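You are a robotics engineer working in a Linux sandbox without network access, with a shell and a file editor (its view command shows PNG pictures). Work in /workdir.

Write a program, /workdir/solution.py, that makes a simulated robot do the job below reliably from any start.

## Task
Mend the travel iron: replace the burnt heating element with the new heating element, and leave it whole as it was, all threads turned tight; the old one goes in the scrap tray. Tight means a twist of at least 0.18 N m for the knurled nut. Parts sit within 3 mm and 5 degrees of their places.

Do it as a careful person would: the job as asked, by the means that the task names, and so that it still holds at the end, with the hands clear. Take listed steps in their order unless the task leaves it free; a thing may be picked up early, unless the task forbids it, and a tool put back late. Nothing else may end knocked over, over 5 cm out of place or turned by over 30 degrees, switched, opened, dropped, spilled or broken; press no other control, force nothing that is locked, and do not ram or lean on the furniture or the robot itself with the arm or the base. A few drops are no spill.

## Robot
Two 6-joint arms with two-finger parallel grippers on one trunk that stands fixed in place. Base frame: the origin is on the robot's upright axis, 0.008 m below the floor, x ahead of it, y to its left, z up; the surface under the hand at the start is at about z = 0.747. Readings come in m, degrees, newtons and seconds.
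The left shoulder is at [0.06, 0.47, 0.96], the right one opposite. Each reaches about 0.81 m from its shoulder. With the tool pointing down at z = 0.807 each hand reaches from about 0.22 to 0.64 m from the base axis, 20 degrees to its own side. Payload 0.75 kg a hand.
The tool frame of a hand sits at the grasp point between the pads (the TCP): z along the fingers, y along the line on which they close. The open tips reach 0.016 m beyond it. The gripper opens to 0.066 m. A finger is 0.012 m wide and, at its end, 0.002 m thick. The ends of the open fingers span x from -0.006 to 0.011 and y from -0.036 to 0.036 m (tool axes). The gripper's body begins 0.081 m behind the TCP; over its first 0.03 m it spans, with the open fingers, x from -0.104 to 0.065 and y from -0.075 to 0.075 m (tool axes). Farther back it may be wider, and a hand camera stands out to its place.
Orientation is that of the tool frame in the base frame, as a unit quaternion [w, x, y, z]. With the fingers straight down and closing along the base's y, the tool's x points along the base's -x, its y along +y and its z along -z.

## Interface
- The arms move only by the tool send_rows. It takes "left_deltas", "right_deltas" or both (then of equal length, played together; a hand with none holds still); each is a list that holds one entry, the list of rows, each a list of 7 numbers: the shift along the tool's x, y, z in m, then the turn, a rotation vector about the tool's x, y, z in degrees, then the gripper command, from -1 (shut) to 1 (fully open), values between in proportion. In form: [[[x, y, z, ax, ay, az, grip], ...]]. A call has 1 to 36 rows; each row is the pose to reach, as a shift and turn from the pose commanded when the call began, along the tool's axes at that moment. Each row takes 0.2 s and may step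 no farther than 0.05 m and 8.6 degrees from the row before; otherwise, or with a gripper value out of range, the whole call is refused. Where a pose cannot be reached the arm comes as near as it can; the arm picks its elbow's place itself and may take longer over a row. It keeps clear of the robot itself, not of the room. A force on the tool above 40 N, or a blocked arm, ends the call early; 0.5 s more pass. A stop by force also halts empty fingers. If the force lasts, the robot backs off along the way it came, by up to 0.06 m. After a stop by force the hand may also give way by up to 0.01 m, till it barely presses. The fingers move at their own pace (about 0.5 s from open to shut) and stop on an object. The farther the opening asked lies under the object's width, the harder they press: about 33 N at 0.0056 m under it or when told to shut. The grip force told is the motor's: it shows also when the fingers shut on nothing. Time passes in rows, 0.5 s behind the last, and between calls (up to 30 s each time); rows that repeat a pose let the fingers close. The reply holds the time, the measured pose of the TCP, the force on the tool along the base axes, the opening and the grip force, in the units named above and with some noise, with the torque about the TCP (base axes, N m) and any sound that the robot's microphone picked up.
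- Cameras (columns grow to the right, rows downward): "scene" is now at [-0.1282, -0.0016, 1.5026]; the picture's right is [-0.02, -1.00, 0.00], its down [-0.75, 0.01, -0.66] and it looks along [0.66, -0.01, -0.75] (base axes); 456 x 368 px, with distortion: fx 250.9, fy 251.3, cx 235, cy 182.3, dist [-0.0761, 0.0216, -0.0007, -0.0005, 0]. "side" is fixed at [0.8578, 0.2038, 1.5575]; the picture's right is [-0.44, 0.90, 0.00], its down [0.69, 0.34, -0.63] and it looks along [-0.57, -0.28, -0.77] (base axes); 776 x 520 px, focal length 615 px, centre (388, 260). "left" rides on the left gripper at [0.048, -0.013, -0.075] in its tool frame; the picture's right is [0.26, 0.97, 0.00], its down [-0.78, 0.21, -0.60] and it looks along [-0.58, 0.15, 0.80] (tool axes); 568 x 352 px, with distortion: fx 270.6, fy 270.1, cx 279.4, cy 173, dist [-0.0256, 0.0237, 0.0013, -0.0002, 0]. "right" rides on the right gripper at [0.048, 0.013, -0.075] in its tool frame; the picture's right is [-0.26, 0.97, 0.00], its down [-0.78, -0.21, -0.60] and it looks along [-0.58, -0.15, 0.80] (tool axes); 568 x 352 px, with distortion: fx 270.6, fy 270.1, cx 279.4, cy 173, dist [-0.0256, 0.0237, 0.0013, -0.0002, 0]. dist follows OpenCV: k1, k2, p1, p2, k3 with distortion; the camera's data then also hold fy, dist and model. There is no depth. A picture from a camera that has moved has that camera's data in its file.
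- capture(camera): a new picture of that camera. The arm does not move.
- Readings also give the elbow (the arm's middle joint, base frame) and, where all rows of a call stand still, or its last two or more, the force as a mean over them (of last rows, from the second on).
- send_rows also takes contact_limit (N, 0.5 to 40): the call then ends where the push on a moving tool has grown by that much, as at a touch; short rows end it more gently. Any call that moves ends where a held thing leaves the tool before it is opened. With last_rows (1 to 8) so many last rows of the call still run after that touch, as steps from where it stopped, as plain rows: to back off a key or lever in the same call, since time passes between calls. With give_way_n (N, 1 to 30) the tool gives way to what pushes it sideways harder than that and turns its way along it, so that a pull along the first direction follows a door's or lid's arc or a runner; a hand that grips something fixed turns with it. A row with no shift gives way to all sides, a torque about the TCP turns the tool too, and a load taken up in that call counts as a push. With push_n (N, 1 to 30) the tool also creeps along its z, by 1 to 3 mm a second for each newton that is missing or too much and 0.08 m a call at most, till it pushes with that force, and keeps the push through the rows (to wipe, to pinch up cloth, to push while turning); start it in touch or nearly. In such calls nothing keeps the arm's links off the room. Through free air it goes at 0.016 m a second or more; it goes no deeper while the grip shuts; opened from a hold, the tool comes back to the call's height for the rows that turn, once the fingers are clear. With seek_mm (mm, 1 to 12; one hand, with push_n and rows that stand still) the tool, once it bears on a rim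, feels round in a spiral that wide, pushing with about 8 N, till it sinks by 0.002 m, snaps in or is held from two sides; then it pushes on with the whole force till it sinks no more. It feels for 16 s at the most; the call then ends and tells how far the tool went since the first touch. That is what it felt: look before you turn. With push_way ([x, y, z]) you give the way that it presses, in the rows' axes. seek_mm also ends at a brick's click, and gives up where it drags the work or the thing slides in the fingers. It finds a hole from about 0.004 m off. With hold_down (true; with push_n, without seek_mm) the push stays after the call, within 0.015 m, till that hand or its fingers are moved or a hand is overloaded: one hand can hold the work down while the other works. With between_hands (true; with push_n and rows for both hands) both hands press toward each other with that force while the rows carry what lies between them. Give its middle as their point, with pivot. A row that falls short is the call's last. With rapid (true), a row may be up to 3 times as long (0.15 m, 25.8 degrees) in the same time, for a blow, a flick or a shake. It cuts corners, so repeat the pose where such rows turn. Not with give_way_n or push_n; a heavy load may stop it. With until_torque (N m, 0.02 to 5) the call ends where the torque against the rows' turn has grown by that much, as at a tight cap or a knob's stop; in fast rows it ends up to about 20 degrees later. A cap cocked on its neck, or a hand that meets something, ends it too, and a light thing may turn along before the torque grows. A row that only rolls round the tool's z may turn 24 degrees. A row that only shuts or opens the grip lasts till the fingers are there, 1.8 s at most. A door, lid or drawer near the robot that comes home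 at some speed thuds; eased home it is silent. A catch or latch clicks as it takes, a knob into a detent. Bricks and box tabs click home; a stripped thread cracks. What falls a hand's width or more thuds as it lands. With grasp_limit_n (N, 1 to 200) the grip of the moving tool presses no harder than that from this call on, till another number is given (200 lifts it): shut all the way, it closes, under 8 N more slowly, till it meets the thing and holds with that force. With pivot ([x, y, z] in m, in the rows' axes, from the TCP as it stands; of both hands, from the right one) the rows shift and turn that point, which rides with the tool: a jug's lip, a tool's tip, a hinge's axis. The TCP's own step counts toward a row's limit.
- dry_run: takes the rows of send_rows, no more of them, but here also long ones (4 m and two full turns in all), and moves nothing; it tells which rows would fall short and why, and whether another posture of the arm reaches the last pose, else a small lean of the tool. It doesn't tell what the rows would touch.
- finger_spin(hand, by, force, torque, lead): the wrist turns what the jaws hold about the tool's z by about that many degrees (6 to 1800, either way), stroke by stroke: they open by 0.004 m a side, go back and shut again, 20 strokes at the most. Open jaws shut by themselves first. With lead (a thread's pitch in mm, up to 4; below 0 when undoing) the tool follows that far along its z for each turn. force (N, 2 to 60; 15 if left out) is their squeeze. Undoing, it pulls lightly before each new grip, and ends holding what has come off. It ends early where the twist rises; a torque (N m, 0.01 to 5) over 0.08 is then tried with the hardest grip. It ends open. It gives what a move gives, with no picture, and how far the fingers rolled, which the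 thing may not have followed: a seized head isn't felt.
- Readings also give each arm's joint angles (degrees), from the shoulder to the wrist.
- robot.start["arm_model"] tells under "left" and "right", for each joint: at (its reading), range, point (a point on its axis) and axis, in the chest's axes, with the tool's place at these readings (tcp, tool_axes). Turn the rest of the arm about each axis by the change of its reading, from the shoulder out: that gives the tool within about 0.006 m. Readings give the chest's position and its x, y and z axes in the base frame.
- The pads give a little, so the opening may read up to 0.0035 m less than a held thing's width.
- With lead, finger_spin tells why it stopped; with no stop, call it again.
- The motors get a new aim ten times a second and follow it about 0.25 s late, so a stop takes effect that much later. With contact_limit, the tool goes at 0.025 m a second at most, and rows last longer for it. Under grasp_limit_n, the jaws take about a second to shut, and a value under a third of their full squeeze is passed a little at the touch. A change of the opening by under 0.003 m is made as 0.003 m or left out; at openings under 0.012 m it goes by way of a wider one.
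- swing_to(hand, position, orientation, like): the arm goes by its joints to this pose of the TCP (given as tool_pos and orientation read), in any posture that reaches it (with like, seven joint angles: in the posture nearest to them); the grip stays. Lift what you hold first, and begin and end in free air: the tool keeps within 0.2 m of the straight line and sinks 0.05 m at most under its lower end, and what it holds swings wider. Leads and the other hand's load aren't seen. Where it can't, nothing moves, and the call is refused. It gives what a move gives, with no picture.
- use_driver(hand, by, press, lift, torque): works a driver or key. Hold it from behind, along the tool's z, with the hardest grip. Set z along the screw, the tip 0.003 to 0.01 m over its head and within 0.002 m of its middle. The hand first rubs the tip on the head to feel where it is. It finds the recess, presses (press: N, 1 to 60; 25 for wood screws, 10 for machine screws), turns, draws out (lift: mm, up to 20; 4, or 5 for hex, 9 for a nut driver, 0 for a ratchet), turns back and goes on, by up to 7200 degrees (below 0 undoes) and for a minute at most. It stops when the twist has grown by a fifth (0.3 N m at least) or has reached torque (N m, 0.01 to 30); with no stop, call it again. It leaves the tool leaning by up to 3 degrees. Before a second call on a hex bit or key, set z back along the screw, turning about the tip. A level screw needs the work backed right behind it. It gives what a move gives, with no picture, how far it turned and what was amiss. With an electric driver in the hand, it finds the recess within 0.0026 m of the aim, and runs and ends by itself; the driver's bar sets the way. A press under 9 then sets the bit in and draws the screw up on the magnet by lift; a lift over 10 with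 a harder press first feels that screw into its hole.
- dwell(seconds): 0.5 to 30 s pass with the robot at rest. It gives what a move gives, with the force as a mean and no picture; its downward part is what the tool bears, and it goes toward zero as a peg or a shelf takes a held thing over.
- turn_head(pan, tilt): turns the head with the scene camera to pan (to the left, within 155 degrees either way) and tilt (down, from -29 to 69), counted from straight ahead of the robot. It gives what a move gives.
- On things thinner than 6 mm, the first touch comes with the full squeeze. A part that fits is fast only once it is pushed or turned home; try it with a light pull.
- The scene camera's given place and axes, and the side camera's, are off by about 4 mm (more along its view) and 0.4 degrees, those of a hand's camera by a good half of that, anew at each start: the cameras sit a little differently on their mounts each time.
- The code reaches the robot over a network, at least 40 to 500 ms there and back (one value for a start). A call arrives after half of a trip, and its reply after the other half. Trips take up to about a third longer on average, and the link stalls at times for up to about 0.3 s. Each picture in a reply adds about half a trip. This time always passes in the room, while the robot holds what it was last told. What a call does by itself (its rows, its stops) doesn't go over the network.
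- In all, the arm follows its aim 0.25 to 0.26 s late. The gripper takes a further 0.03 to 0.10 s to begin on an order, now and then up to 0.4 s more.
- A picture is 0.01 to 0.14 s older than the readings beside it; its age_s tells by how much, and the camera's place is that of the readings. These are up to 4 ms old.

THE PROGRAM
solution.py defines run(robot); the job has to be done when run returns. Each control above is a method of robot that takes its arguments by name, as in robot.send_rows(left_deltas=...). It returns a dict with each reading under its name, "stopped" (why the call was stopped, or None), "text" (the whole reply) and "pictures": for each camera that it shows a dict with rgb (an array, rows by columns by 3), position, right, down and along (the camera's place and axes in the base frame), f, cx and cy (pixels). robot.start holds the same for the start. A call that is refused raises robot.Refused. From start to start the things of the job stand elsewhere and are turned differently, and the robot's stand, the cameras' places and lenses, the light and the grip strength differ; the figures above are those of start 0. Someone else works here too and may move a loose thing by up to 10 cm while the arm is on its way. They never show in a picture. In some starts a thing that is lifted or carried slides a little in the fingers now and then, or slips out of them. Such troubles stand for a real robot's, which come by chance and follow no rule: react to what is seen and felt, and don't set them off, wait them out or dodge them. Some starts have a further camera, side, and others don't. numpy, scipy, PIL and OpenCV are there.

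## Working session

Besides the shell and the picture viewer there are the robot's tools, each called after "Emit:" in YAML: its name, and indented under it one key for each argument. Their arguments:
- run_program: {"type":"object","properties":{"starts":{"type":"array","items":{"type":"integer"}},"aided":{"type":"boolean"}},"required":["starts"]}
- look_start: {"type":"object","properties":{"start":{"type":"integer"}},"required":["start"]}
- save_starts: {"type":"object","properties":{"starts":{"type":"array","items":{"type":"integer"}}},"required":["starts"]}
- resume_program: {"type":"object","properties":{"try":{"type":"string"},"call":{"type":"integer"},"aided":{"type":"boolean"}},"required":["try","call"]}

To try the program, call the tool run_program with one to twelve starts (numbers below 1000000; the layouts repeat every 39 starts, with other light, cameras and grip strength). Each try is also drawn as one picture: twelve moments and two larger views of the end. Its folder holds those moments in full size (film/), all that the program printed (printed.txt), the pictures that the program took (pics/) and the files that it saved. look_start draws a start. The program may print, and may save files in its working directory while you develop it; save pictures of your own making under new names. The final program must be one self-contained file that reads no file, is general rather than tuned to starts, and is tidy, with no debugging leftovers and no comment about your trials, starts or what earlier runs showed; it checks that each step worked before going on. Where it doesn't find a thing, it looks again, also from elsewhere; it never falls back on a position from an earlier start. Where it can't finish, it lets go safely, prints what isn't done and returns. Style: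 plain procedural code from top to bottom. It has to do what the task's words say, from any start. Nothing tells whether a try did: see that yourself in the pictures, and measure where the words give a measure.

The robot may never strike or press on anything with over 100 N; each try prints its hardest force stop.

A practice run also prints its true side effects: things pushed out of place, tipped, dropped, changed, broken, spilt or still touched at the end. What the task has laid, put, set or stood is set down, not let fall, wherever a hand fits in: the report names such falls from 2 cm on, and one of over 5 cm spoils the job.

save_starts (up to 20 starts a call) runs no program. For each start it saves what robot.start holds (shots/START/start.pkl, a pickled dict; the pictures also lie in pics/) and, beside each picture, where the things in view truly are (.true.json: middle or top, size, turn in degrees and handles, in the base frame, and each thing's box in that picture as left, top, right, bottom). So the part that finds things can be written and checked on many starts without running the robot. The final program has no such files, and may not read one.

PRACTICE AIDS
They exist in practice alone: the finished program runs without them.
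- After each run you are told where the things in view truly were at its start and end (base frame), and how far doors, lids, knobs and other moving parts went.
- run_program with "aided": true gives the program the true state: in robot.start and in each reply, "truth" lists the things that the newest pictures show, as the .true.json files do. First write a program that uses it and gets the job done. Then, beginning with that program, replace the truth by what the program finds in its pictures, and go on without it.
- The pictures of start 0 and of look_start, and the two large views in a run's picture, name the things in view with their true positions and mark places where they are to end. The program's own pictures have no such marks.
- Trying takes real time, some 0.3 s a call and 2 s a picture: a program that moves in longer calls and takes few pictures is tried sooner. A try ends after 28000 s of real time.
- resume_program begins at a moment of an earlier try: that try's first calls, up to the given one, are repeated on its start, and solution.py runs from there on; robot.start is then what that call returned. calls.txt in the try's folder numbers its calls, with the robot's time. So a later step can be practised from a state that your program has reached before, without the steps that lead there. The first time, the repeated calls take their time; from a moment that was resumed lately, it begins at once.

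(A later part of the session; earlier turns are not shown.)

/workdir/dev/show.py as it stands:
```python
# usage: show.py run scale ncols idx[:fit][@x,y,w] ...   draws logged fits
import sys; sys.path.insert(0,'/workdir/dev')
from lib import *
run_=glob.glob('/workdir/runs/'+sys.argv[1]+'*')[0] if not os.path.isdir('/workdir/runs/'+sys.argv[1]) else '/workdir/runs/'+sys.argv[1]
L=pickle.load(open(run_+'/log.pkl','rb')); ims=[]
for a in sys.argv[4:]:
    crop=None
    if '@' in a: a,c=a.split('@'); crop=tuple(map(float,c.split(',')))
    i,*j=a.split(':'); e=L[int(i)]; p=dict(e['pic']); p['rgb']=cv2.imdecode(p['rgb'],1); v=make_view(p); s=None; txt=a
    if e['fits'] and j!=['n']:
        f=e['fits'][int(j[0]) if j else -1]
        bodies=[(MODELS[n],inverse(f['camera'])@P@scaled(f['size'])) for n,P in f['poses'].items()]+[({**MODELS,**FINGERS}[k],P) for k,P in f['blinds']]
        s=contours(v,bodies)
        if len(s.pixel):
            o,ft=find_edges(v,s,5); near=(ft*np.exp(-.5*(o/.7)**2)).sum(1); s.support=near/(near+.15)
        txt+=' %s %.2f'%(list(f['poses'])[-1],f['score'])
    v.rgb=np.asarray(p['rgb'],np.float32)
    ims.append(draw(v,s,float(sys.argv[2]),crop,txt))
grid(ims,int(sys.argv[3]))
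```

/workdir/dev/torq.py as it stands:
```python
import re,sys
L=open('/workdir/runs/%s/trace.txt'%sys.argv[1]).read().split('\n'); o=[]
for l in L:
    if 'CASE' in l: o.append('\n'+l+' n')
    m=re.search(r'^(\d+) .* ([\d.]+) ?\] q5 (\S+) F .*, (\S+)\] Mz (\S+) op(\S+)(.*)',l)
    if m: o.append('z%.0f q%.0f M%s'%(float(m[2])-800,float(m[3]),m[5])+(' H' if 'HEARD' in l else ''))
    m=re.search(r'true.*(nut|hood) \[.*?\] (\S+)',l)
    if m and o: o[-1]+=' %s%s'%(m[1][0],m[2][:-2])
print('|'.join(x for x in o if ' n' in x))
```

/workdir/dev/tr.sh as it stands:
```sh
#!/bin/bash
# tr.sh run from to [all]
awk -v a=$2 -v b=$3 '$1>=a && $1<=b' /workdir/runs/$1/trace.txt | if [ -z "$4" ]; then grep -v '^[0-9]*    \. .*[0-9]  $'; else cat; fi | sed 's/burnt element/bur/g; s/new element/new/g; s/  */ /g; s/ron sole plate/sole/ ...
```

Emit:
run_program:
  starts: [1,6,9,10]
  aided: true

```text
start 1: the program ran to its end; ended at 1222 s after 630 calls; force stops 0; side effects: none; picture: runs/028_start1/film.png
truly, at the start (base frame, m): travel iron sole plate middle [0.457, 0.053, 0.761], turned -68.0 degrees; new heating element middle [0.402, -0.23, 0.752], turned -47.0 degrees; travel iron hood middle [0.457, 0.053, 0.762], turned -68.0 degrees; knurled nut middle [0.451, 0.069, 0.783], turned -68.0 degrees; travel iron handle middle [0.452, 0.065, 0.811], turned -68.0 degrees; scrap top [0.443, 0.299, 0.737], turned -127.0 degrees; scrap tray middle [0.443, 0.299, 0.737], turned -127.0 degrees; spares tray middle [0.319, -0.277, 0.738], turned -103.0 degrees
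truly, at the end (base frame, m): travel iron sole plate middle [0.459, 0.058, 0.761], turned -69.0 degrees; new heating element middle [0.457, 0.063, 0.751], turned -69.0 degrees; travel iron hood middle [0.459, 0.058, 0.762], turned -69.0 degrees; knurled nut middle [0.452, 0.075, 0.783], turned 54.0 degrees; travel iron handle middle [0.375, 0.037, 0.755], turned -77.0 degrees; burnt heating element middle [0.442, 0.304, 0.744], turned 53.0 degrees; scrap top [0.443, 0.299, 0.737], turned -127.0 degrees; spares tray middle [0.319, -0.277, 0.738], turned -103.0 degrees; scrap tray middle [0.443, 0.299, 0.737], turned -127.0 degrees
The nut is tight: 0.35 N m at the wrist.
While pressing the handle home: the handle is not on the iron
While pressing the handle home: there is no way to carry the handle
While pressing the handle home: there is no way to carry the handle
While pressing the handle home: there is no way to carry the handle
While pressing the handle home: there is no way to carry the handle
While pressing the handle home: there is no way to carry the handle
While pressing the handle home: there is no way to carry the handle
Not done: pressing the handle home

start 6: the program ran to its end; ended at 910 s after 381 calls; force stops 0; side effects: none; picture: runs/028_start6/film.png
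truly, at the start (base frame, m): travel iron sole plate middle [0.372, 0.15, 0.764], turned -92.0 degrees; new heating element middle [0.361, -0.243, 0.754], turned 1.0 degrees; travel iron hood middle [0.372, 0.15, 0.764], turned -92.0 degrees; knurled nut middle [0.373, 0.169, 0.785], turned -92.0 degrees; travel iron handle middle [0.372, 0.164, 0.814], turned -92.0 degrees; scrap top [0.345, 0.421, 0.739], turned -60.0 degrees; scrap tray middle [0.345, 0.421, 0.739], turned -60.0 degrees; spares tray middle [0.405, -0.179, 0.74], turned -78.0 degrees; small orange t-shirt middle [0.494, 0.711, 0.768], its own corners (two of the hem, then the upper outer ends) [[0.412, 0.69, 0.739], [0.479, 0.713, 0.738], [0.547, 0.611, 0.738], [0.431, 0.78, 0.738]], the middle of its top edge [0.572, 0.691, 0.742], 20% lying open
truly, at the end (base frame, m): travel iron sole plate middle [0.369, 0.154, 0.764], turned -91.0 degrees; new heating element middle [0.369, 0.16, 0.753], turned -91.0 degrees; travel iron hood middle [0.369, 0.154, 0.764], turned -91.0 degrees; knurled nut middle [0.34, 0.209, 0.778], turned 67.0 degrees; travel iron handle middle [0.464, 0.329, 0.768], turned 19.0 degrees; burnt heating element middle [0.355, 0.417, 0.746], turned -60.0 degrees; scrap top [0.345, 0.421, 0.739], turned -60.0 degrees; scrap tray middle [0.345, 0.421, 0.739], turned -60.0 degrees; small orange t-shirt middle [0.494, 0.711, 0.768], its own corners (two of the hem, then the upper outer ends) [[0.412, 0.69, 0.739], [0.479, 0.713, 0.738], [0.547, 0.611, 0.738], [0.431, 0.78, 0.738]], the middle of its top edge [0.572, 0.691, 0.742], 20% lying open; ironing tub middle [0.579, 0.706, 0.772], turned -85.0 degrees
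While starting the nut on its thread: stopped in row 3 (left hand): the held thing left the tool; the commanded pose is now the measured one
While starting the nut on its thread: there is no way to carry the nut
While starting the nut on its thread: there is no way to carry the nut
While starting the nut on its thread: there is no way to carry the nut
While starting the nut on its thread: there is no way to carry the nut
While starting the nut on its thread: there is no way to carry the nut
While starting the nut on its thread: there is no way to carry the nut
Not done: starting the nut on its thread; turning the nut tight; pressing the handle home

start 9: the program ran to its end; ended at 1021 s after 478 calls; force stops 0; side effects: none; picture: runs/028_start9/film.png
truly, at the start (base frame, m): travel iron sole plate middle [0.4, 0.038, 0.771], turned -64.0 degrees; new heating element middle [0.436, -0.202, 0.76], turned -172.0 degrees; travel iron hood middle [0.4, 0.038, 0.771], turned -64.0 degrees; knurled nut middle [0.393, 0.054, 0.792], turned -64.0 degrees; travel iron handle middle [0.395, 0.05, 0.82], turned -64.0 degrees; scrap top [0.451, 0.349, 0.747], turned -74.0 degrees; scrap tray middle [0.451, 0.349, 0.747], turned -74.0 degrees; spares tray middle [0.496, -0.222, 0.747], turned -80.0 degrees
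truly, at the end (base frame, m): travel iron sole plate middle [0.401, 0.041, 0.771], turned -64.0 degrees; new heating element middle [0.399, 0.046, 0.76], turned -64.0 degrees; travel iron hood middle [0.401, 0.04, 0.771], turned -65.0 degrees; knurled nut middle [0.393, 0.057, 0.792], turned -140.0 degrees; travel iron handle middle [0.395, 0.053, 0.82], turned -64.0 degrees; burnt heating element middle [0.45, 0.347, 0.754], turned -74.0 degrees; scrap top [0.451, 0.349, 0.747], turned -74.0 degrees; small orange t-shirt middle [0.522, 0.654, 0.776], its own corners (two of the hem, then the upper outer ends) [[0.443, 0.624, 0.747], [0.507, 0.654, 0.746], [0.585, 0.559, 0.746], [0.452, 0.716, 0.746]], the middle of its top edge [0.602, 0.641, 0.75], 20% lying open; scrap tray middle [0.451, 0.349, 0.747], turned -74.0 degrees; ironing tub middle [0.607, 0.657, 0.782], turned -80.0 degrees
The nut is tight: 0.41 N m at the wrist.
The iron is mended.

start 10: the program ran to its end; ended at 965 s after 492 calls; force stops 0; side effects: none; picture: runs/028_start10/film.png
truly, at the start (base frame, m): travel iron sole plate middle [0.376, 0.158, 0.762], turned -151.0 degrees; new heating element middle [0.335, -0.118, 0.755], turned -53.0 degrees; travel iron hood middle [0.376, 0.158, 0.763], turned -151.0 degrees; knurled nut middle [0.39, 0.165, 0.781], turned -151.0 degrees; travel iron handle middle [0.386, 0.163, 0.806], turned -151.0 degrees; scrap top [0.254, 0.407, 0.741], turned -108.0 degrees; spares tray middle [0.283, -0.176, 0.743], turned -114.0 degrees; scrap tray middle [0.254, 0.407, 0.741], turned -108.0 degrees
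truly, at the end (base frame, m): travel iron sole plate middle [0.38, 0.164, 0.762], turned -151.0 degrees; new heating element middle [0.384, 0.166, 0.753], turned -151.0 degrees; travel iron hood middle [0.38, 0.163, 0.763], turned -151.0 degrees; knurled nut middle [0.394, 0.172, 0.781], turned 41.0 degrees; travel iron handle middle [0.39, 0.17, 0.806], turned -151.0 degrees; burnt heating element middle [0.259, 0.413, 0.747], turned -108.0 degrees; scrap top [0.254, 0.407, 0.741], turned -108.0 degrees; small orange t-shirt middle [0.441, 0.711, 0.771], its own corners (two of the hem, then the upper outer ends) [[0.36, 0.688, 0.742], [0.426, 0.713, 0.741], [0.496, 0.612, 0.74], [0.376, 0.779, 0.74]], the middle of its top edge [0.519, 0.692, 0.744], 20% lying open; scrap tray middle [0.254, 0.407, 0.741], turned -108.0 degrees; ironing tub middle [0.526, 0.707, 0.778], turned -84.0 degrees; small orange t-shirt middle [0.613, 0.714, 0.771], its own corners (two of the hem, then the upper outer ends) [[0.585, 0.703, 0.741], [0.612, 0.697, 0.741], [0.686, 0.636, 0.74], [0.59, 0.813, 0.741]], the middle of its top edge [0.653, 0.747, 0.741], 20% lying open
The nut is tight: 0.37 N m at the wrist.
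The iron is mended.
```

```bash
cd /workdir; for s in 1 6 9 10; do grep -h "calib size\|END\|REFUSED" runs/028_start$s/trace.txt | cut -c1-200; python3 dev/torq.py 028_start$s | grep CASE | sed 's/z-\?[0-9]* q-\?[0-9]* //g' | cut -c1-260; done; n=$(grep "STEP 11" runs/028_start1/trace.txt | head -1 | cut -d' ' -f1); dev/tr.sh 028_start1 $n 900 | grep -v "candidate\|recover" | cut -c1-125 | head -70
```

```text
46  calib size 1.0687 table 0.7326 [ 1.1  0.1 -0.2 -1.4 -1.9  1.7] [-0.3  0.2 -0.4 -0.2  0.9 -2.8]
630 END wall 1341 cpu 113 pics 97
104 CASE undo 0.2179289341760482 n|M-0.14 h-68 n-66|M-0.05 h-68 n-62|M-0.08 h-68 n-59|M-0.02 h-68 n-56|M-0.02 h-68 n-53|M-0.06 h-68 n-50|M-0.03 h-68 n-47|M-0.08 h-68 n-44|M-0.07 h-68 n-42|M-0.02 h-68 n-39|M-0.06 h-68 n-36|M-0.05 h-68 n-33 h-68 n-33|M-0.04 h-68
493 CASE wring n|M0.36 h-69 n54|M0.35 h-69 n54
46  calib size 1.0713 table 0.7350 [-0.2 -0.   0.2  0.9 -0.1  1.2] [ 0.6  0.  -0.  -0.6 -1.3 -2. ]
381 END wall 944 cpu 76 pics 66
108 CASE undo -0.0983285355304897 n|M-0.07 h-92 n-89|M0.02 h-92 n-85|M-0.09 h-92 n-82|M-0.02 h-92 n-79|M-0.01 h-92 n-75|M0.02 h-92 n-72|M-0.03 h-92 n-69|M0.01 h-92 n-66|M0.0 h-92 n-63|M0.0 h-92 n-60|M-0.03 h-92 n-57|M-0.07 h-92 n-54 h-92 n-54|M-0.01 h-92 n-97|
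46  calib size 1.0527 table 0.7413 [ 1.   0.3  0.3 -2.4  0.1 -1. ] [-0.8 -0.  -0.3  2.6  1.6 -1.3]
478 END wall 1096 cpu 78 pics 76
102 CASE undo -0.24132271446608566 n|M-0.17 h-64 n-62|M-0.11 h-64 n-58|M-0.07 h-64 n-54|M-0.04 h-64 n-51|M-0.07 h-64 n-46|M-0.09 h-64 n-43|M-0.04 h-64 n-40|M-0.09 h-64 n-36|M-0.08 h-64 n-33|M-0.04 h-64 n-30|M-0.05 h-64 n-26|M-0.03 h-64 n-23 h-64 n-23|M-0.12 h-
432 CASE wring n|M0.24 h-65 n-138|M0.37 h-65 n-139|M0.45 h-65 n-140
46  calib size 0.9404 table 0.7385 [-1.1 -0.2  0.3  0.9  0.5 -3.8] [-0.5 -0.5 -0.1  3.9 -1.  -0.7]
492 END wall 1014 cpu 77 pics 77
104 CASE undo 0.5727014394597552 n|M-0.24 h-151 n-149|M-0.19 h-151 n-146|M-0.16 h-151 n-143|M-0.12 h-151 n-140|M0.03 h-151 n-136|M-0.02 h-151 n-134|M0.02 h-151 n-130|M-0.11 h-151 n-128|M0.0 h-151 n-124|M-0.01 h-151 n-121|M-0.01 h-151 n-118|M-0.01 h-151 n-115 h
449 CASE wring n|M0.19 h-150 n46|M0.21 h-150 n45|M0.34 h-150 n44|M0.4 h-150 n42
502 STEP 11 put_on handle
506 fit 77 sole+new+hood+nut 0.69 [-2.3 2.8 0. -0. 0. -0.1] tilt0.0 ERR [ 0.8 -2.7 1.2] -1 t0
506 take_hold left handle 
510 fit 78 handle 0.83 [-0. -0.2 -0.1 0.4 -0.7 -0.1] tilt0.8 ERR [ 5.3 -6.4 3.1] -0 t0
510 fit 78 handle 0.83 [ 0.2 0.5 0.8 -0. -0. -0. ] tilt0.0 ERR [ 5.5 -5.6 2.7] -0 t0
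515 home_in miss [-0. -0.4 0.2 -0.2 0. 0.3] trim [-1.7 0.6 -1.1 0. 0.1 0. ] q [ 22.8 13. 127.4 1.2 41.6 82. ]
517 lift left handle
519 fit 79 handle 0.78 [ 0.1 -0.4 -0.1 0. -0. 0.1] tilt0.2 ERR [ 5.7 -5.2 1.6] 0 t0
519 fit 79 handle 0.79 [ 0.3 0.1 -0.5 0.1 0. 0.1] tilt0.2 ERR [ 5.9 -4.7 1.2] 0 t0
523 fit 80 handle 0.77 [ 0.1 0. -0.1 -0. -0. -0. ] tilt0.2 ERR [ 0.4 -1.6 2.4] -1 t0
523 fit 80 handle 0.79 [ 0.9 -1.8 -0.7 0.7 0.3 0.1] tilt0.6 ERR [ 1.2 -3.5 1.9] -1 t0
523 fit 80 sole+new+hood+nut 0.65 [ 1.1 -1.6 0. -0. 0. 0.4] tilt0.0 ERR [ 1.9 -4.3 1.3] -0 t0
529 home_in miss [ 0.5 0.2 -0. 0.1 -0.2 -0.1] trim [ 0.4 -0.2 1.6 -0.1 -0.1 0. ] q [ 44.4 50.7 49.4 1.6 81.8 -25.9]
529 true avel iron hood [0.459, 0.057, 0.762] -69.0 0 [0.744, 0.78]
529 true el iron handle [0.455, 0.068, 0.827] -69.0 0 [0.792, 0.862]
530 entered 14.4 [-0.5 3.3 13.6 0.1 -0.2 0.1]
530 true avel iron hood [0.459, 0.057, 0.762] -69.0 0 [0.744, 0.78]
530 true el iron handle [0.457, 0.07, 0.823] -69.0 3 [0.788, 0.858]
533 fit 81 handle 0.76 [ 0.2 -0.4 0. 0. 0. -0.4] tilt0.6 ERR [ 1.3 -2.1 2. ] -0 t3
533 fit 81 handle 0.77 [ 0.8 -2.1 0.1 1.1 0.4 -0.2] tilt1.7 ERR [ 1.9 -3.7 2.1] -0 t3
533 fit 81 sole+new+hood+nut 0.62 [-0.4 0.1 0. -0. 0. -0.1] tilt0.0 ERR [ 1.5 -4.2 1.3] -0 t0
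541 home_in miss [ 0.6 0. 0.2 -0.1 0. -0.1] trim [ 0.7 -0.2 2.2 -0.1 -0.1 0. ] q [ 44.5 50. 50.7 1.4 81. -25.5]
541 true avel iron hood [0.459, 0.057, 0.762] -69.0 0 [0.744, 0.78]
541 true el iron handle [0.453, 0.069, 0.828] -69.0 3 [0.792, 0.863]
542 entered 14.4 [-1.2 6.3 10.7 0.3 -0.5 0.2]
542 true avel iron hood [0.459, 0.057, 0.762] -69.0 0 [0.744, 0.78]
542 true el iron handle [0.458, 0.072, 0.821] -69.0 5 [0.785, 0.858]
545 fit 82 handle 0.69 [ 1.2 -2.8 0.2 -0.1 -0.1 0.1] tilt0.2 ERR [ 4.1 -4. 0.7] -0 t6
545 fit 82 handle 0.75 [ 0.8 -2.4 1. 0. -0. 0.2] tilt0.4 ERR [ 3.8 -3.5 1.6] 0 t6
545 fit 82 sole+new+hood+nut 0.64 [-0.3 0.1 0. -0. 0. 0.5] tilt0.0 ERR [ 1.2 -5.1 1.4] 0 t0
550 home_in miss [-0.5 -0.3 -0.3 -0.1 0.1 -0.1] trim [ 0.5 -0.8 2.6 -0.2 -0.2 -0.1] q [ 44.5 50. 50.6 1.3 81.3 -25.1]
550 true avel iron hood [0.459, 0.058, 0.762] -69.0 0 [0.744, 0.78]
550 true el iron handle [0.452, 0.069, 0.829] -69.0 6 [0.793, 0.866]
551 entered 14.4 [ 5.4 2.5 15.4 0.5 -0.8 0.1]
551 true avel iron hood [0.459, 0.058, 0.762] -69.0 0 [0.744, 0.78]
551 true el iron handle [0.454, 0.067, 0.826] -69.0 6 [0.79, 0.862]
554 fit 83 handle 0.70 [-0.5 1.5 0.1 0.2 0.1 -0. ] tilt0.7 ERR [ 3.2 -3.1 0.4] -0 t7
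554 fit 83 handle 0.76 [-0.5 0.7 0.8 1.4 0.5 0.3] tilt2.0 ERR [ 3.3 -3.9 1.1] 0 t7
554 fit 83 sole+new+hood+nut 0.63 [ 0.7 -1.4 0. 0. 0. 0.3] tilt0.0 ERR [ 1.8 -5.5 1.4] 0 t0
561 home_in miss [ 0.1 -0.4 -0.9 -0. 0.1 -0.1] trim [ 0.8 -0.3 2.6 -0.1 -0.2 0.1] q [ 44.3 50. 50.6 1.3 81.1 -25. ]
561 true avel iron hood [0.459, 0.058, 0.762] -69.0 0 [0.744, 0.78]
561 true el iron handle [0.453, 0.07, 0.83] -68.0 6 [0.794, 0.866]
562 entered 14.4 [ 2.3 4.5 15.5 0.5 -0.8 0.1]
562 true avel iron hood [0.459, 0.058, 0.762] -69.0 0 [0.744, 0.78]
562 true el iron handle [0.455, 0.068, 0.826] -68.0 7 [0.79, 0.862]
565 fit 84 handle 0.68 [-0.4 1. 0.1 0.2 0.1 0. ] tilt0.5 ERR [ 3.7 -2. 0.9] -0 t8
565 fit 84 handle 0.76 [ 0.1 -0.7 0.7 1.9 0.7 0.4] tilt2.3 ERR [ 4.2 -3.8 1.5] 0 t8
565 fit 84 sole+new+hood+nut 0.61 [ 0.7 -0.7 0. 0. 0. 0.3] tilt0.0 ERR [ 2.5 -6.2 1.4] 1 t0
571 home_in miss [-0.1 0.1 1.2 0. 0.1 -0.3] trim [ 0.9 -0.6 2.5 -0.3 -0.3 0. ] q [ 44.7 50.2 50.5 1.4 80.6 -24.1]
571 true avel iron hood [0.459, 0.058, 0.762] -69.0 0 [0.744, 0.78]
571 true el iron handle [0.451, 0.065, 0.828] -67.0 7 [0.791, 0.865]
572 entered 14.4 [ 4. 0. 15.6 0.4 -1. 0.3]
572 true avel iron hood [0.459, 0.058, 0.762] -69.0 0 [0.744, 0.78]
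572 true el iron handle [0.453, 0.063, 0.826] -67.0 7 [0.79, 0.862]
575 fit 85 handle 0.67 [ 0.2 -0.4 0.1 0.1 0. 0.3] tilt0.2 ERR [ 4.4 -2.6 0.7] -0 t8
575 fit 85 handle 0.76 [ 0.6 -1.9 0.9 1.7 0.6 0.7] tilt1.9 ERR [ 4.8 -4.1 1.4] 0 t8
575 fit 85 sole+new+hood+nut 0.65 [-0.3 0.4 0. 0. 0. -0. ] tilt0.0 ERR [ 2.2 -5.7 1.4] 1 t0
576 home_in miss [-0. -0.1 0.9 0. -0. 0.1] trim [0. 0. 0. 0. 0. 0.] q [ 44. 48.9 53.1 2.4 77.8 -26.1]
576 true avel iron hood [0.459, 0.058, 0.762] -69.0 0 [0.744, 0.78]
576 true el iron handle [0.454, 0.067, 0.828] -68.0 8 [0.79, 0.865]
577 entered 14.4 [ 6.4 4.1 16.3 0.5 -1.2 -0. ]
577 true avel iron hood [0.459, 0.058, 0.762] -69.0 0 [0.744, 0.78]
577 true el iron handle [0.456, 0.066, 0.826] -68.0 9 [0.79, 0.863]
580 fit 86 handle 0.73 [-1.2 3.2 -0.1 0.4 0.1 -0.5] tilt0.8 ERR [ 4.3 -1.1 1.2] -1 t10
580 fit 86 handle 0.77 [-0.2 0.4 -0.2 2.2 0.8 -0.1] tilt2.7 ERR [ 5.3 -3.9 1.1] -0 t10
580 fit 86 sole+new+hood+nut 0.67 [ 0.2 -0.5 0. -0. 0. 0.1] tilt0.0 ERR [ 2.5 -6.2 1.4] 1 t0
582 home_in miss [-0.3 -0. 0.7 0.1 -0.2 -0. ] trim [ 0.9 -0.4 0.6 -0.1 -0.1 0.1] q [ 44. 48.4 54.1 2.7 77.1 -25.6]
582 true avel iron hood [0.459, 0.058, 0.762] -69.0 0 [0.744, 0.78]
582 true el iron handle [0.452, 0.068, 0.828] -68.0 10 [0.791, 0.865]
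583 entered 14.4 [ 2. 3.9 16. 0.4 -1.2 0.2]
```

```bash
cd /workdir && for s in 1 6 9 10; do echo $s; dev/tr.sh 028_start$s 47 900 | grep -E "entered|fit [0-9]+ handle|fit.*\+handle" | cut -c1-125 | awk 'NR<=6 || /entered/' | head -10; done; cat dev/shape.py | head -60; python3 dev/show.py 028_start1 1.0 3 78 79:0 80:0 80:2 86:0 95
```

```text
1
63 fit 16 sole+bur+hood+nut+handle 0.72 [-0.6 0.8 0. 0. 0. -0.1] tilt0.0 ERR [ 1.1 -2.7 2.1] -0 t0
77 fit 17 handle 0.75 [ 0.4 -1.2 0.1 -0. -0. 0.1] tilt0.5 ERR [ 1.1 -3.6 1.8] 0 t0
77 fit 17 handle 0.78 [ 0.5 -1.7 0.5 0.6 0.2 0.3] tilt1.1 ERR [ 1.3 -4.2 2.2] 0 t0
88 fit 18 handle 0.44 [ 0.1 -0.2 -0. -0. 0. -1.8] tilt0.1 ERR [ 5. -1.8 0.9] -2 t8
88 fit 18 handle 0.79 [-1.4 -2.9 0.4 -4.3 2.5 0.1] tilt4.9 ERR [ 3.5 -4.5 1.3] 0 t8
93 fit 19 handle 0.83 [ 2.5 -3.2 1.7 1.6 2.4 0. ] tilt2.6 ERR [ 4.1 -6.6 3.9] -0 t0
326 entered 48.1 [ 0.7 0.5 38.7 0.1 -0.1 -0. ]
358 entered 31.0 [ 0.7 -0.1 19.9 0.2 -0.2 0.4]
388 entered 16.0 [-0.6 -0.7 8. -0.3 0.2 -0.1]
530 entered 14.4 [-0.5 3.3 13.6 0.1 -0.2 0.1]
6
64 fit 16 sole+bur+hood+nut+handle 0.71 [ 1.5 -5.3 0.1 -0. -0.1 -0. ] tilt0.1 ERR [-1. -4.1 1.6] 1 t0
82 fit 17 handle 0.75 [ 0.3 0.1 -0.1 0. -0. 0.1] tilt0.4 ERR [-1.3 -4.2 1. ] 1 t1
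82 fit 17 handle 0.76 [ 0.2 0.9 -0.4 -0.1 0. 0.1] tilt0.4 ERR [-1.4 -3.4 0.6] 1 t1
93 fit 18 handle 0.75 [-0.1 0. -0.1 -0. 0. -0.1] tilt0.3 ERR [1.8 0.3 1.1] 1 t0
93 fit 18 handle 0.76 [-0.8 -0.3 -0.4 0. -0.1 -0.1] tilt0.1 ERR [ 1.1 -0.1 0.7] 1 t0
98 fit 19 handle 0.81 [1. 0.1 1.4 0.5 0.3 0. ] tilt0.4 ERR [2.7 0.6 2.4] 1 t0
313 entered 48.2 [ 0.6 -0.2 37.4 0.2 -0. 0.1]
340 entered 31.1 [-0.2 -1. 18.1 -0.2 0.1 -0.1]
9
63 fit 16 sole+bur+hood+nut+handle 0.72 [-0.1 1.3 0. -0. 0. -0.1] tilt0.0 ERR [-5. 1.8 0.3] -1 t0
76 fit 17 handle 0.78 [-0.4 -0.1 -0. -0. -0. -0.1] tilt0.4 ERR [-5.2 2. -0.1] -1 t0
76 fit 17 handle 0.78 [-0.8 0.7 -0.1 -0.6 -0.4 -0.2] tilt0.3 ERR [-5.5 2.8 -0.2] -1 t0
86 fit 18 handle 0.79 [ 0.1 -0.2 0. -0. -0. 0.2] tilt0.3 ERR [-2. -2.5 0. ] -1 t0
86 fit 18 handle 0.79 [ 0. 0.1 -0. -0.3 -0. 0.3] tilt0.4 ERR [-2. -2.2 0. ] -1 t0
91 fit 19 handle 0.82 [ 1.2 -0.6 2.6 0.1 -1. 0.1] tilt1.1 ERR [-1.4 -3.6 1.9] -0 t0
284 entered 47.4 [ 1.2 0.6 37. -0.1 0.1 -0.1]
317 entered 30.5 [-0.1 0.5 20.7 0.1 0. -0.3]
341 entered 15.8 [ 0.3 0. 6.5 0.2 -0.2 -0.4]
468 entered 14.2 [-0.3 0.7 3.7 0. -0.2 0.2]
10
64 fit 16 sole+bur+hood+nut+handle 0.66 [ 1.7 -1.2 -0.1 -0.1 -0. -0.3] tilt0.1 ERR [0.5 2.6 3.2] -1 t0
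77 fit 17 handle 0.77 [-0.6 -0.4 0. -0. 0.1 0.1] tilt0.5 ERR [0.3 3.2 2.5] -0 t1
77 fit 17 handle 0.79 [-0.4 -0.4 0.6 -0.5 1. 0.3] tilt1.3 ERR [0.6 3.2 3.1] -0 t1
89 fit 18 handle 0.72 [ 0.4 0.1 0.1 0. -0.1 -0.1] tilt0.4 ERR [0.4 5. 1.7] -0 t1
89 fit 18 handle 0.75 [ 1.3 0.3 1.1 -0. -0.4 -0.1] tilt0.8 ERR [1.3 5.1 2.6] -0 t1
94 fit 19 handle 0.81 [ 2.3 1.2 3.3 -0. -0.7 0.1] tilt1.1 ERR [3.3 4.8 4.8] -0 t0
289 entered 42.3 [-0.2 2.4 41.7 0.5 -0.1 0.8]
298 entered 42.3 [-0.4 1.4 41.5 0.4 -0.2 0.4]
304 entered 42.3 [ 0.7 3.8 41.3 0.6 -0.3 0.5]
311 entered 42.3 [-1.7 -2. 30.7 -0.3 -0.3 -0. ]
# parametric shapes for model fitting
import json,os
COLOURS = {
    "table": ((0, 0, 0), (0.5, 0.06, 0.08)),
    "teal": ((0.2, -0.3, 0.05), (0.5, 0.08, 0.08)),
    "steel": ((0.45, 0.15, 0.12), (0.5, 0.07, 0.1)),
    "brass": ((0, 0.45, -0.9), (0.6, 0.15, 0.3)),
    "cream": ((0.55, 0.17, 0.0), (0.4, 0.05, 0.1)),
    "copper": ((0.1, 0.65, -0.35), (0.6, 0.2, 0.2)),
    "soot": ((-0.9, 0.3, 0.1), (0.3, 0.15, 0.15)),
    "black": ((-1.3, 0.1, 0.1), (0.3, 0.2, 0.2)),
    "hole": ((-0.6, 0.1, 0.1), (0.4, 0.4, 0.4)),
}
P0=dict(belly=-22,power=2.2,waist=0.11,tip=1.5,corner=4,s_ch=0.8,s_cz=0.8,s_in=0.8,
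 rear=-45,front=54,pin_r=3.7,pin_z=54,pin_t=2.2,pin_c=2.5,stud_r=3,stud_t=2,stud_c=1.5,
 h1z=27,h1h=-68,h1n=100,h1w=39.5,h2z=32,h2h=-66,h2n=92,h2w=34,h3z=36,h3h=-63,h3n=78,h3w=22,
 p0=-60,p1=69,pw=16,pr=12,pz0=36,pz1=42,pc=1,r0=-67,r1=-62,rw=19,rz=30,hole_r=4.3,mid_r=3.7,
 n_c=0.8,n_h=3.3,
 b_z=94.4,b_e=11,b_c=7.5,b_x=60.5,po_r=9.5,po_r2=9,po_z=57,
 e0=-58,ew=29.5,e_belly=-20,e_power=2.2,e_waist=0.11,e_tip=1.5,e_corner=2,e_t=5,t_n=74,t_w=25,t_z=7,t_r=3.3,t_belly=-20,t_power=2.2,t_waist=0.1,t_tip=1.5,
 k0=-57,k1=-46,ky0=15,ky1=26,kz=13,e_hole=4.3,e_mid=3.7,dot=2.5)
def build(P):
    p=Record(**P); sh=(p.belly,p.power,p.waist,p.tip,p.corner); M={}
    pins=[("steel",lathe(x,0,[(p.pin_r,11),(p.pin_r,p.pin_z-p.pin_c),(p.pin_t,p.pin_z)],12),2) for x in(p.rear,p.front)]
    pins.append(("steel",lathe(0,0,[(p.stud_r,11),(p.stud_r,57-p.stud_c),(p.stud_t,57)],12),2))
    M['sole']=mesh(("steel",[outline(-73+p.s_in,107-p.s_in,45-p.s_in,0,*sh),outline(-73,107,45,12-p.s_cz,*sh),outline(-73+p.s_ch,107-p.s_ch,45-p.s_ch,12,*sh)],1),*pins)
    def dome(h,n,w,z): return outline(h,n,w,z,h+(p.belly+73)/180*(n-h),*sh[1:])
    M['hood']=mesh(("teal",[dome(-71.5,105.5,43.5,12.1),dome(p.h1h,p.h1n,p.h1w,p.h1z),dome(p.h2h,p.h2n,p.h2w,p.h2z),dome(p.h3h,p.h3n,p.h3w,p.h3z)]),
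      ("steel",[rounded_box(p.p0,p.p1,-p.pw,p.pw,p.pr,p.pz0,6),rounded_box(p.p0,p.p1,-p.pw,p.pw,p.pr,p.pz1-p.pc,6),rounded_box(p.p0+p.pc,p.p1-p.pc,-p.pw+p.pc,p.pw-p.pc,p.pr-p.pc,p.pz1,6)]),
      ("black",[rounded_box(p.r0,p.r1,-p.rw,p.rw,1,z,2) for z in(p.rz,45.7)]),
      *[("hole",lathe(x,0,[(r,p.pz1),(r,p.pz1+.05)],14)) for x,r in((p.rear,p.hole_r),(0,p.mid_r),(p.front,p.hole_r))])
    M['nut']=mesh(("brass",lathe(0,0,[(13-p.n_c,42),(13,42+p.n_c),(13,55-p.n_c),(13-p.n_c,55)],28)),("hole",lathe(0,0,[(p.n_h,55),(p.n_h,55.05)],14)))
    mid=(p.rear+p.front)/2
    prof=[(p.b_c,-64)]+[(12.5-(12.5-p.b_e)*t*t,t*p.b_x) for t in np.linspace(-1,1,7)]+[(p.b_c,64)]
    M['handle']=mesh(("cream",lathe(0,p.b_z,prof)[...,[2,0,1]]+[mid,0,0]),*[("cream",lathe(x,0,[(p.po_r2,42.4),(p.po_r,p.po_z),(p.po_r,88)])) for x in(p.rear,p.front)])
    es=(p.e_belly,p.e_power,p.e_waist,p.e_tip,p.e_corner)
    path=outline(p.k1-1,p.t_n,p.t_w,12+p.t_z,p.t_belly,p.t_power,p.t_waist,p.t_tip,0)[1:-1]
    for name,st,bl in(('new','copper','cream'),('burnt','soot','soot')):
        M[name]=mesh((st,[outline(p.e0,p.e0+139.7,p.ew,z,*es) for z in(12.1,12+p.e_t)]),(st,tube(path,p.t_r)),
          *[(bl,[rounded_box(p.k0,p.k1,a,b,0.5,z,2) for z in(12+p.e_t,12+p.kz)],1) for a,b in((p.ky0,p.ky1),(-p.ky1,-p.ky0))],
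          *[("brass",lathe((p.k0+p.k1)/2,s*(p.ky0+p.ky1)/2,[(p.dot,12+p.kz),(p.dot,25.5)],10)) for s in(1,-1)],
          *[("hole",lathe(x,0,[(r,12+p.e_t),(r,12.05+p.e_t)],14)) for x,r in((p.rear,p.e_hole),(0,p.e_mid),(p.front,p.e_hole))])
    return M
F0=dict(f0=-6,f1=6,g0=-22,g1=22,gy=0,gy2=0,fy=0,fz=16)
def fingers(P):
    p=Record(**P); out=[]
    for s in(1,-1):
        rings=np.array([[(p.g1,p.gy,-35),(p.g1,p.gy+14,-35),(p.g0,p.gy2+14,-35),(p.g0,p.gy2,-35)],[(p.f1,p.fy,p.fz),(p.f1,p.fy+2,p.fz),(p.f0,p.fy+2,p.fz),(p.f0,p.fy,p.fz)]])
        out.append(mesh(("black",(rings*[1,s,1])[:,::s])))
    return out
def blinds():
    F=json.load(open('/workdir/data/F.json')); p=Record(**F); out=[]
    for s in(1,-1):
        rings=np.array([[(p.g1,p.gy,-35),(p.g1,p.gy+14,-35),(p.g0,p.gy2+14,-35),(p.g0,p.gy2,-35)],[(p.f1,p.fy,p.fz),(p.f1,p.fy+2,p.fz),(p.f0,p.fy+2,p.fz),(p.f0,p.fy,p.fz)]])
        rings[0]+=(rings[0]-rings[1])*.6
        hub=lathe(-44,0,[(20,9),(20,45)],12)[...,[1,2,0]]
        out.append(mesh(("black",(rings*[1,s,1])[:,::s]),("black",(hub*[1,s,1])[:,::s])))
    return out
```

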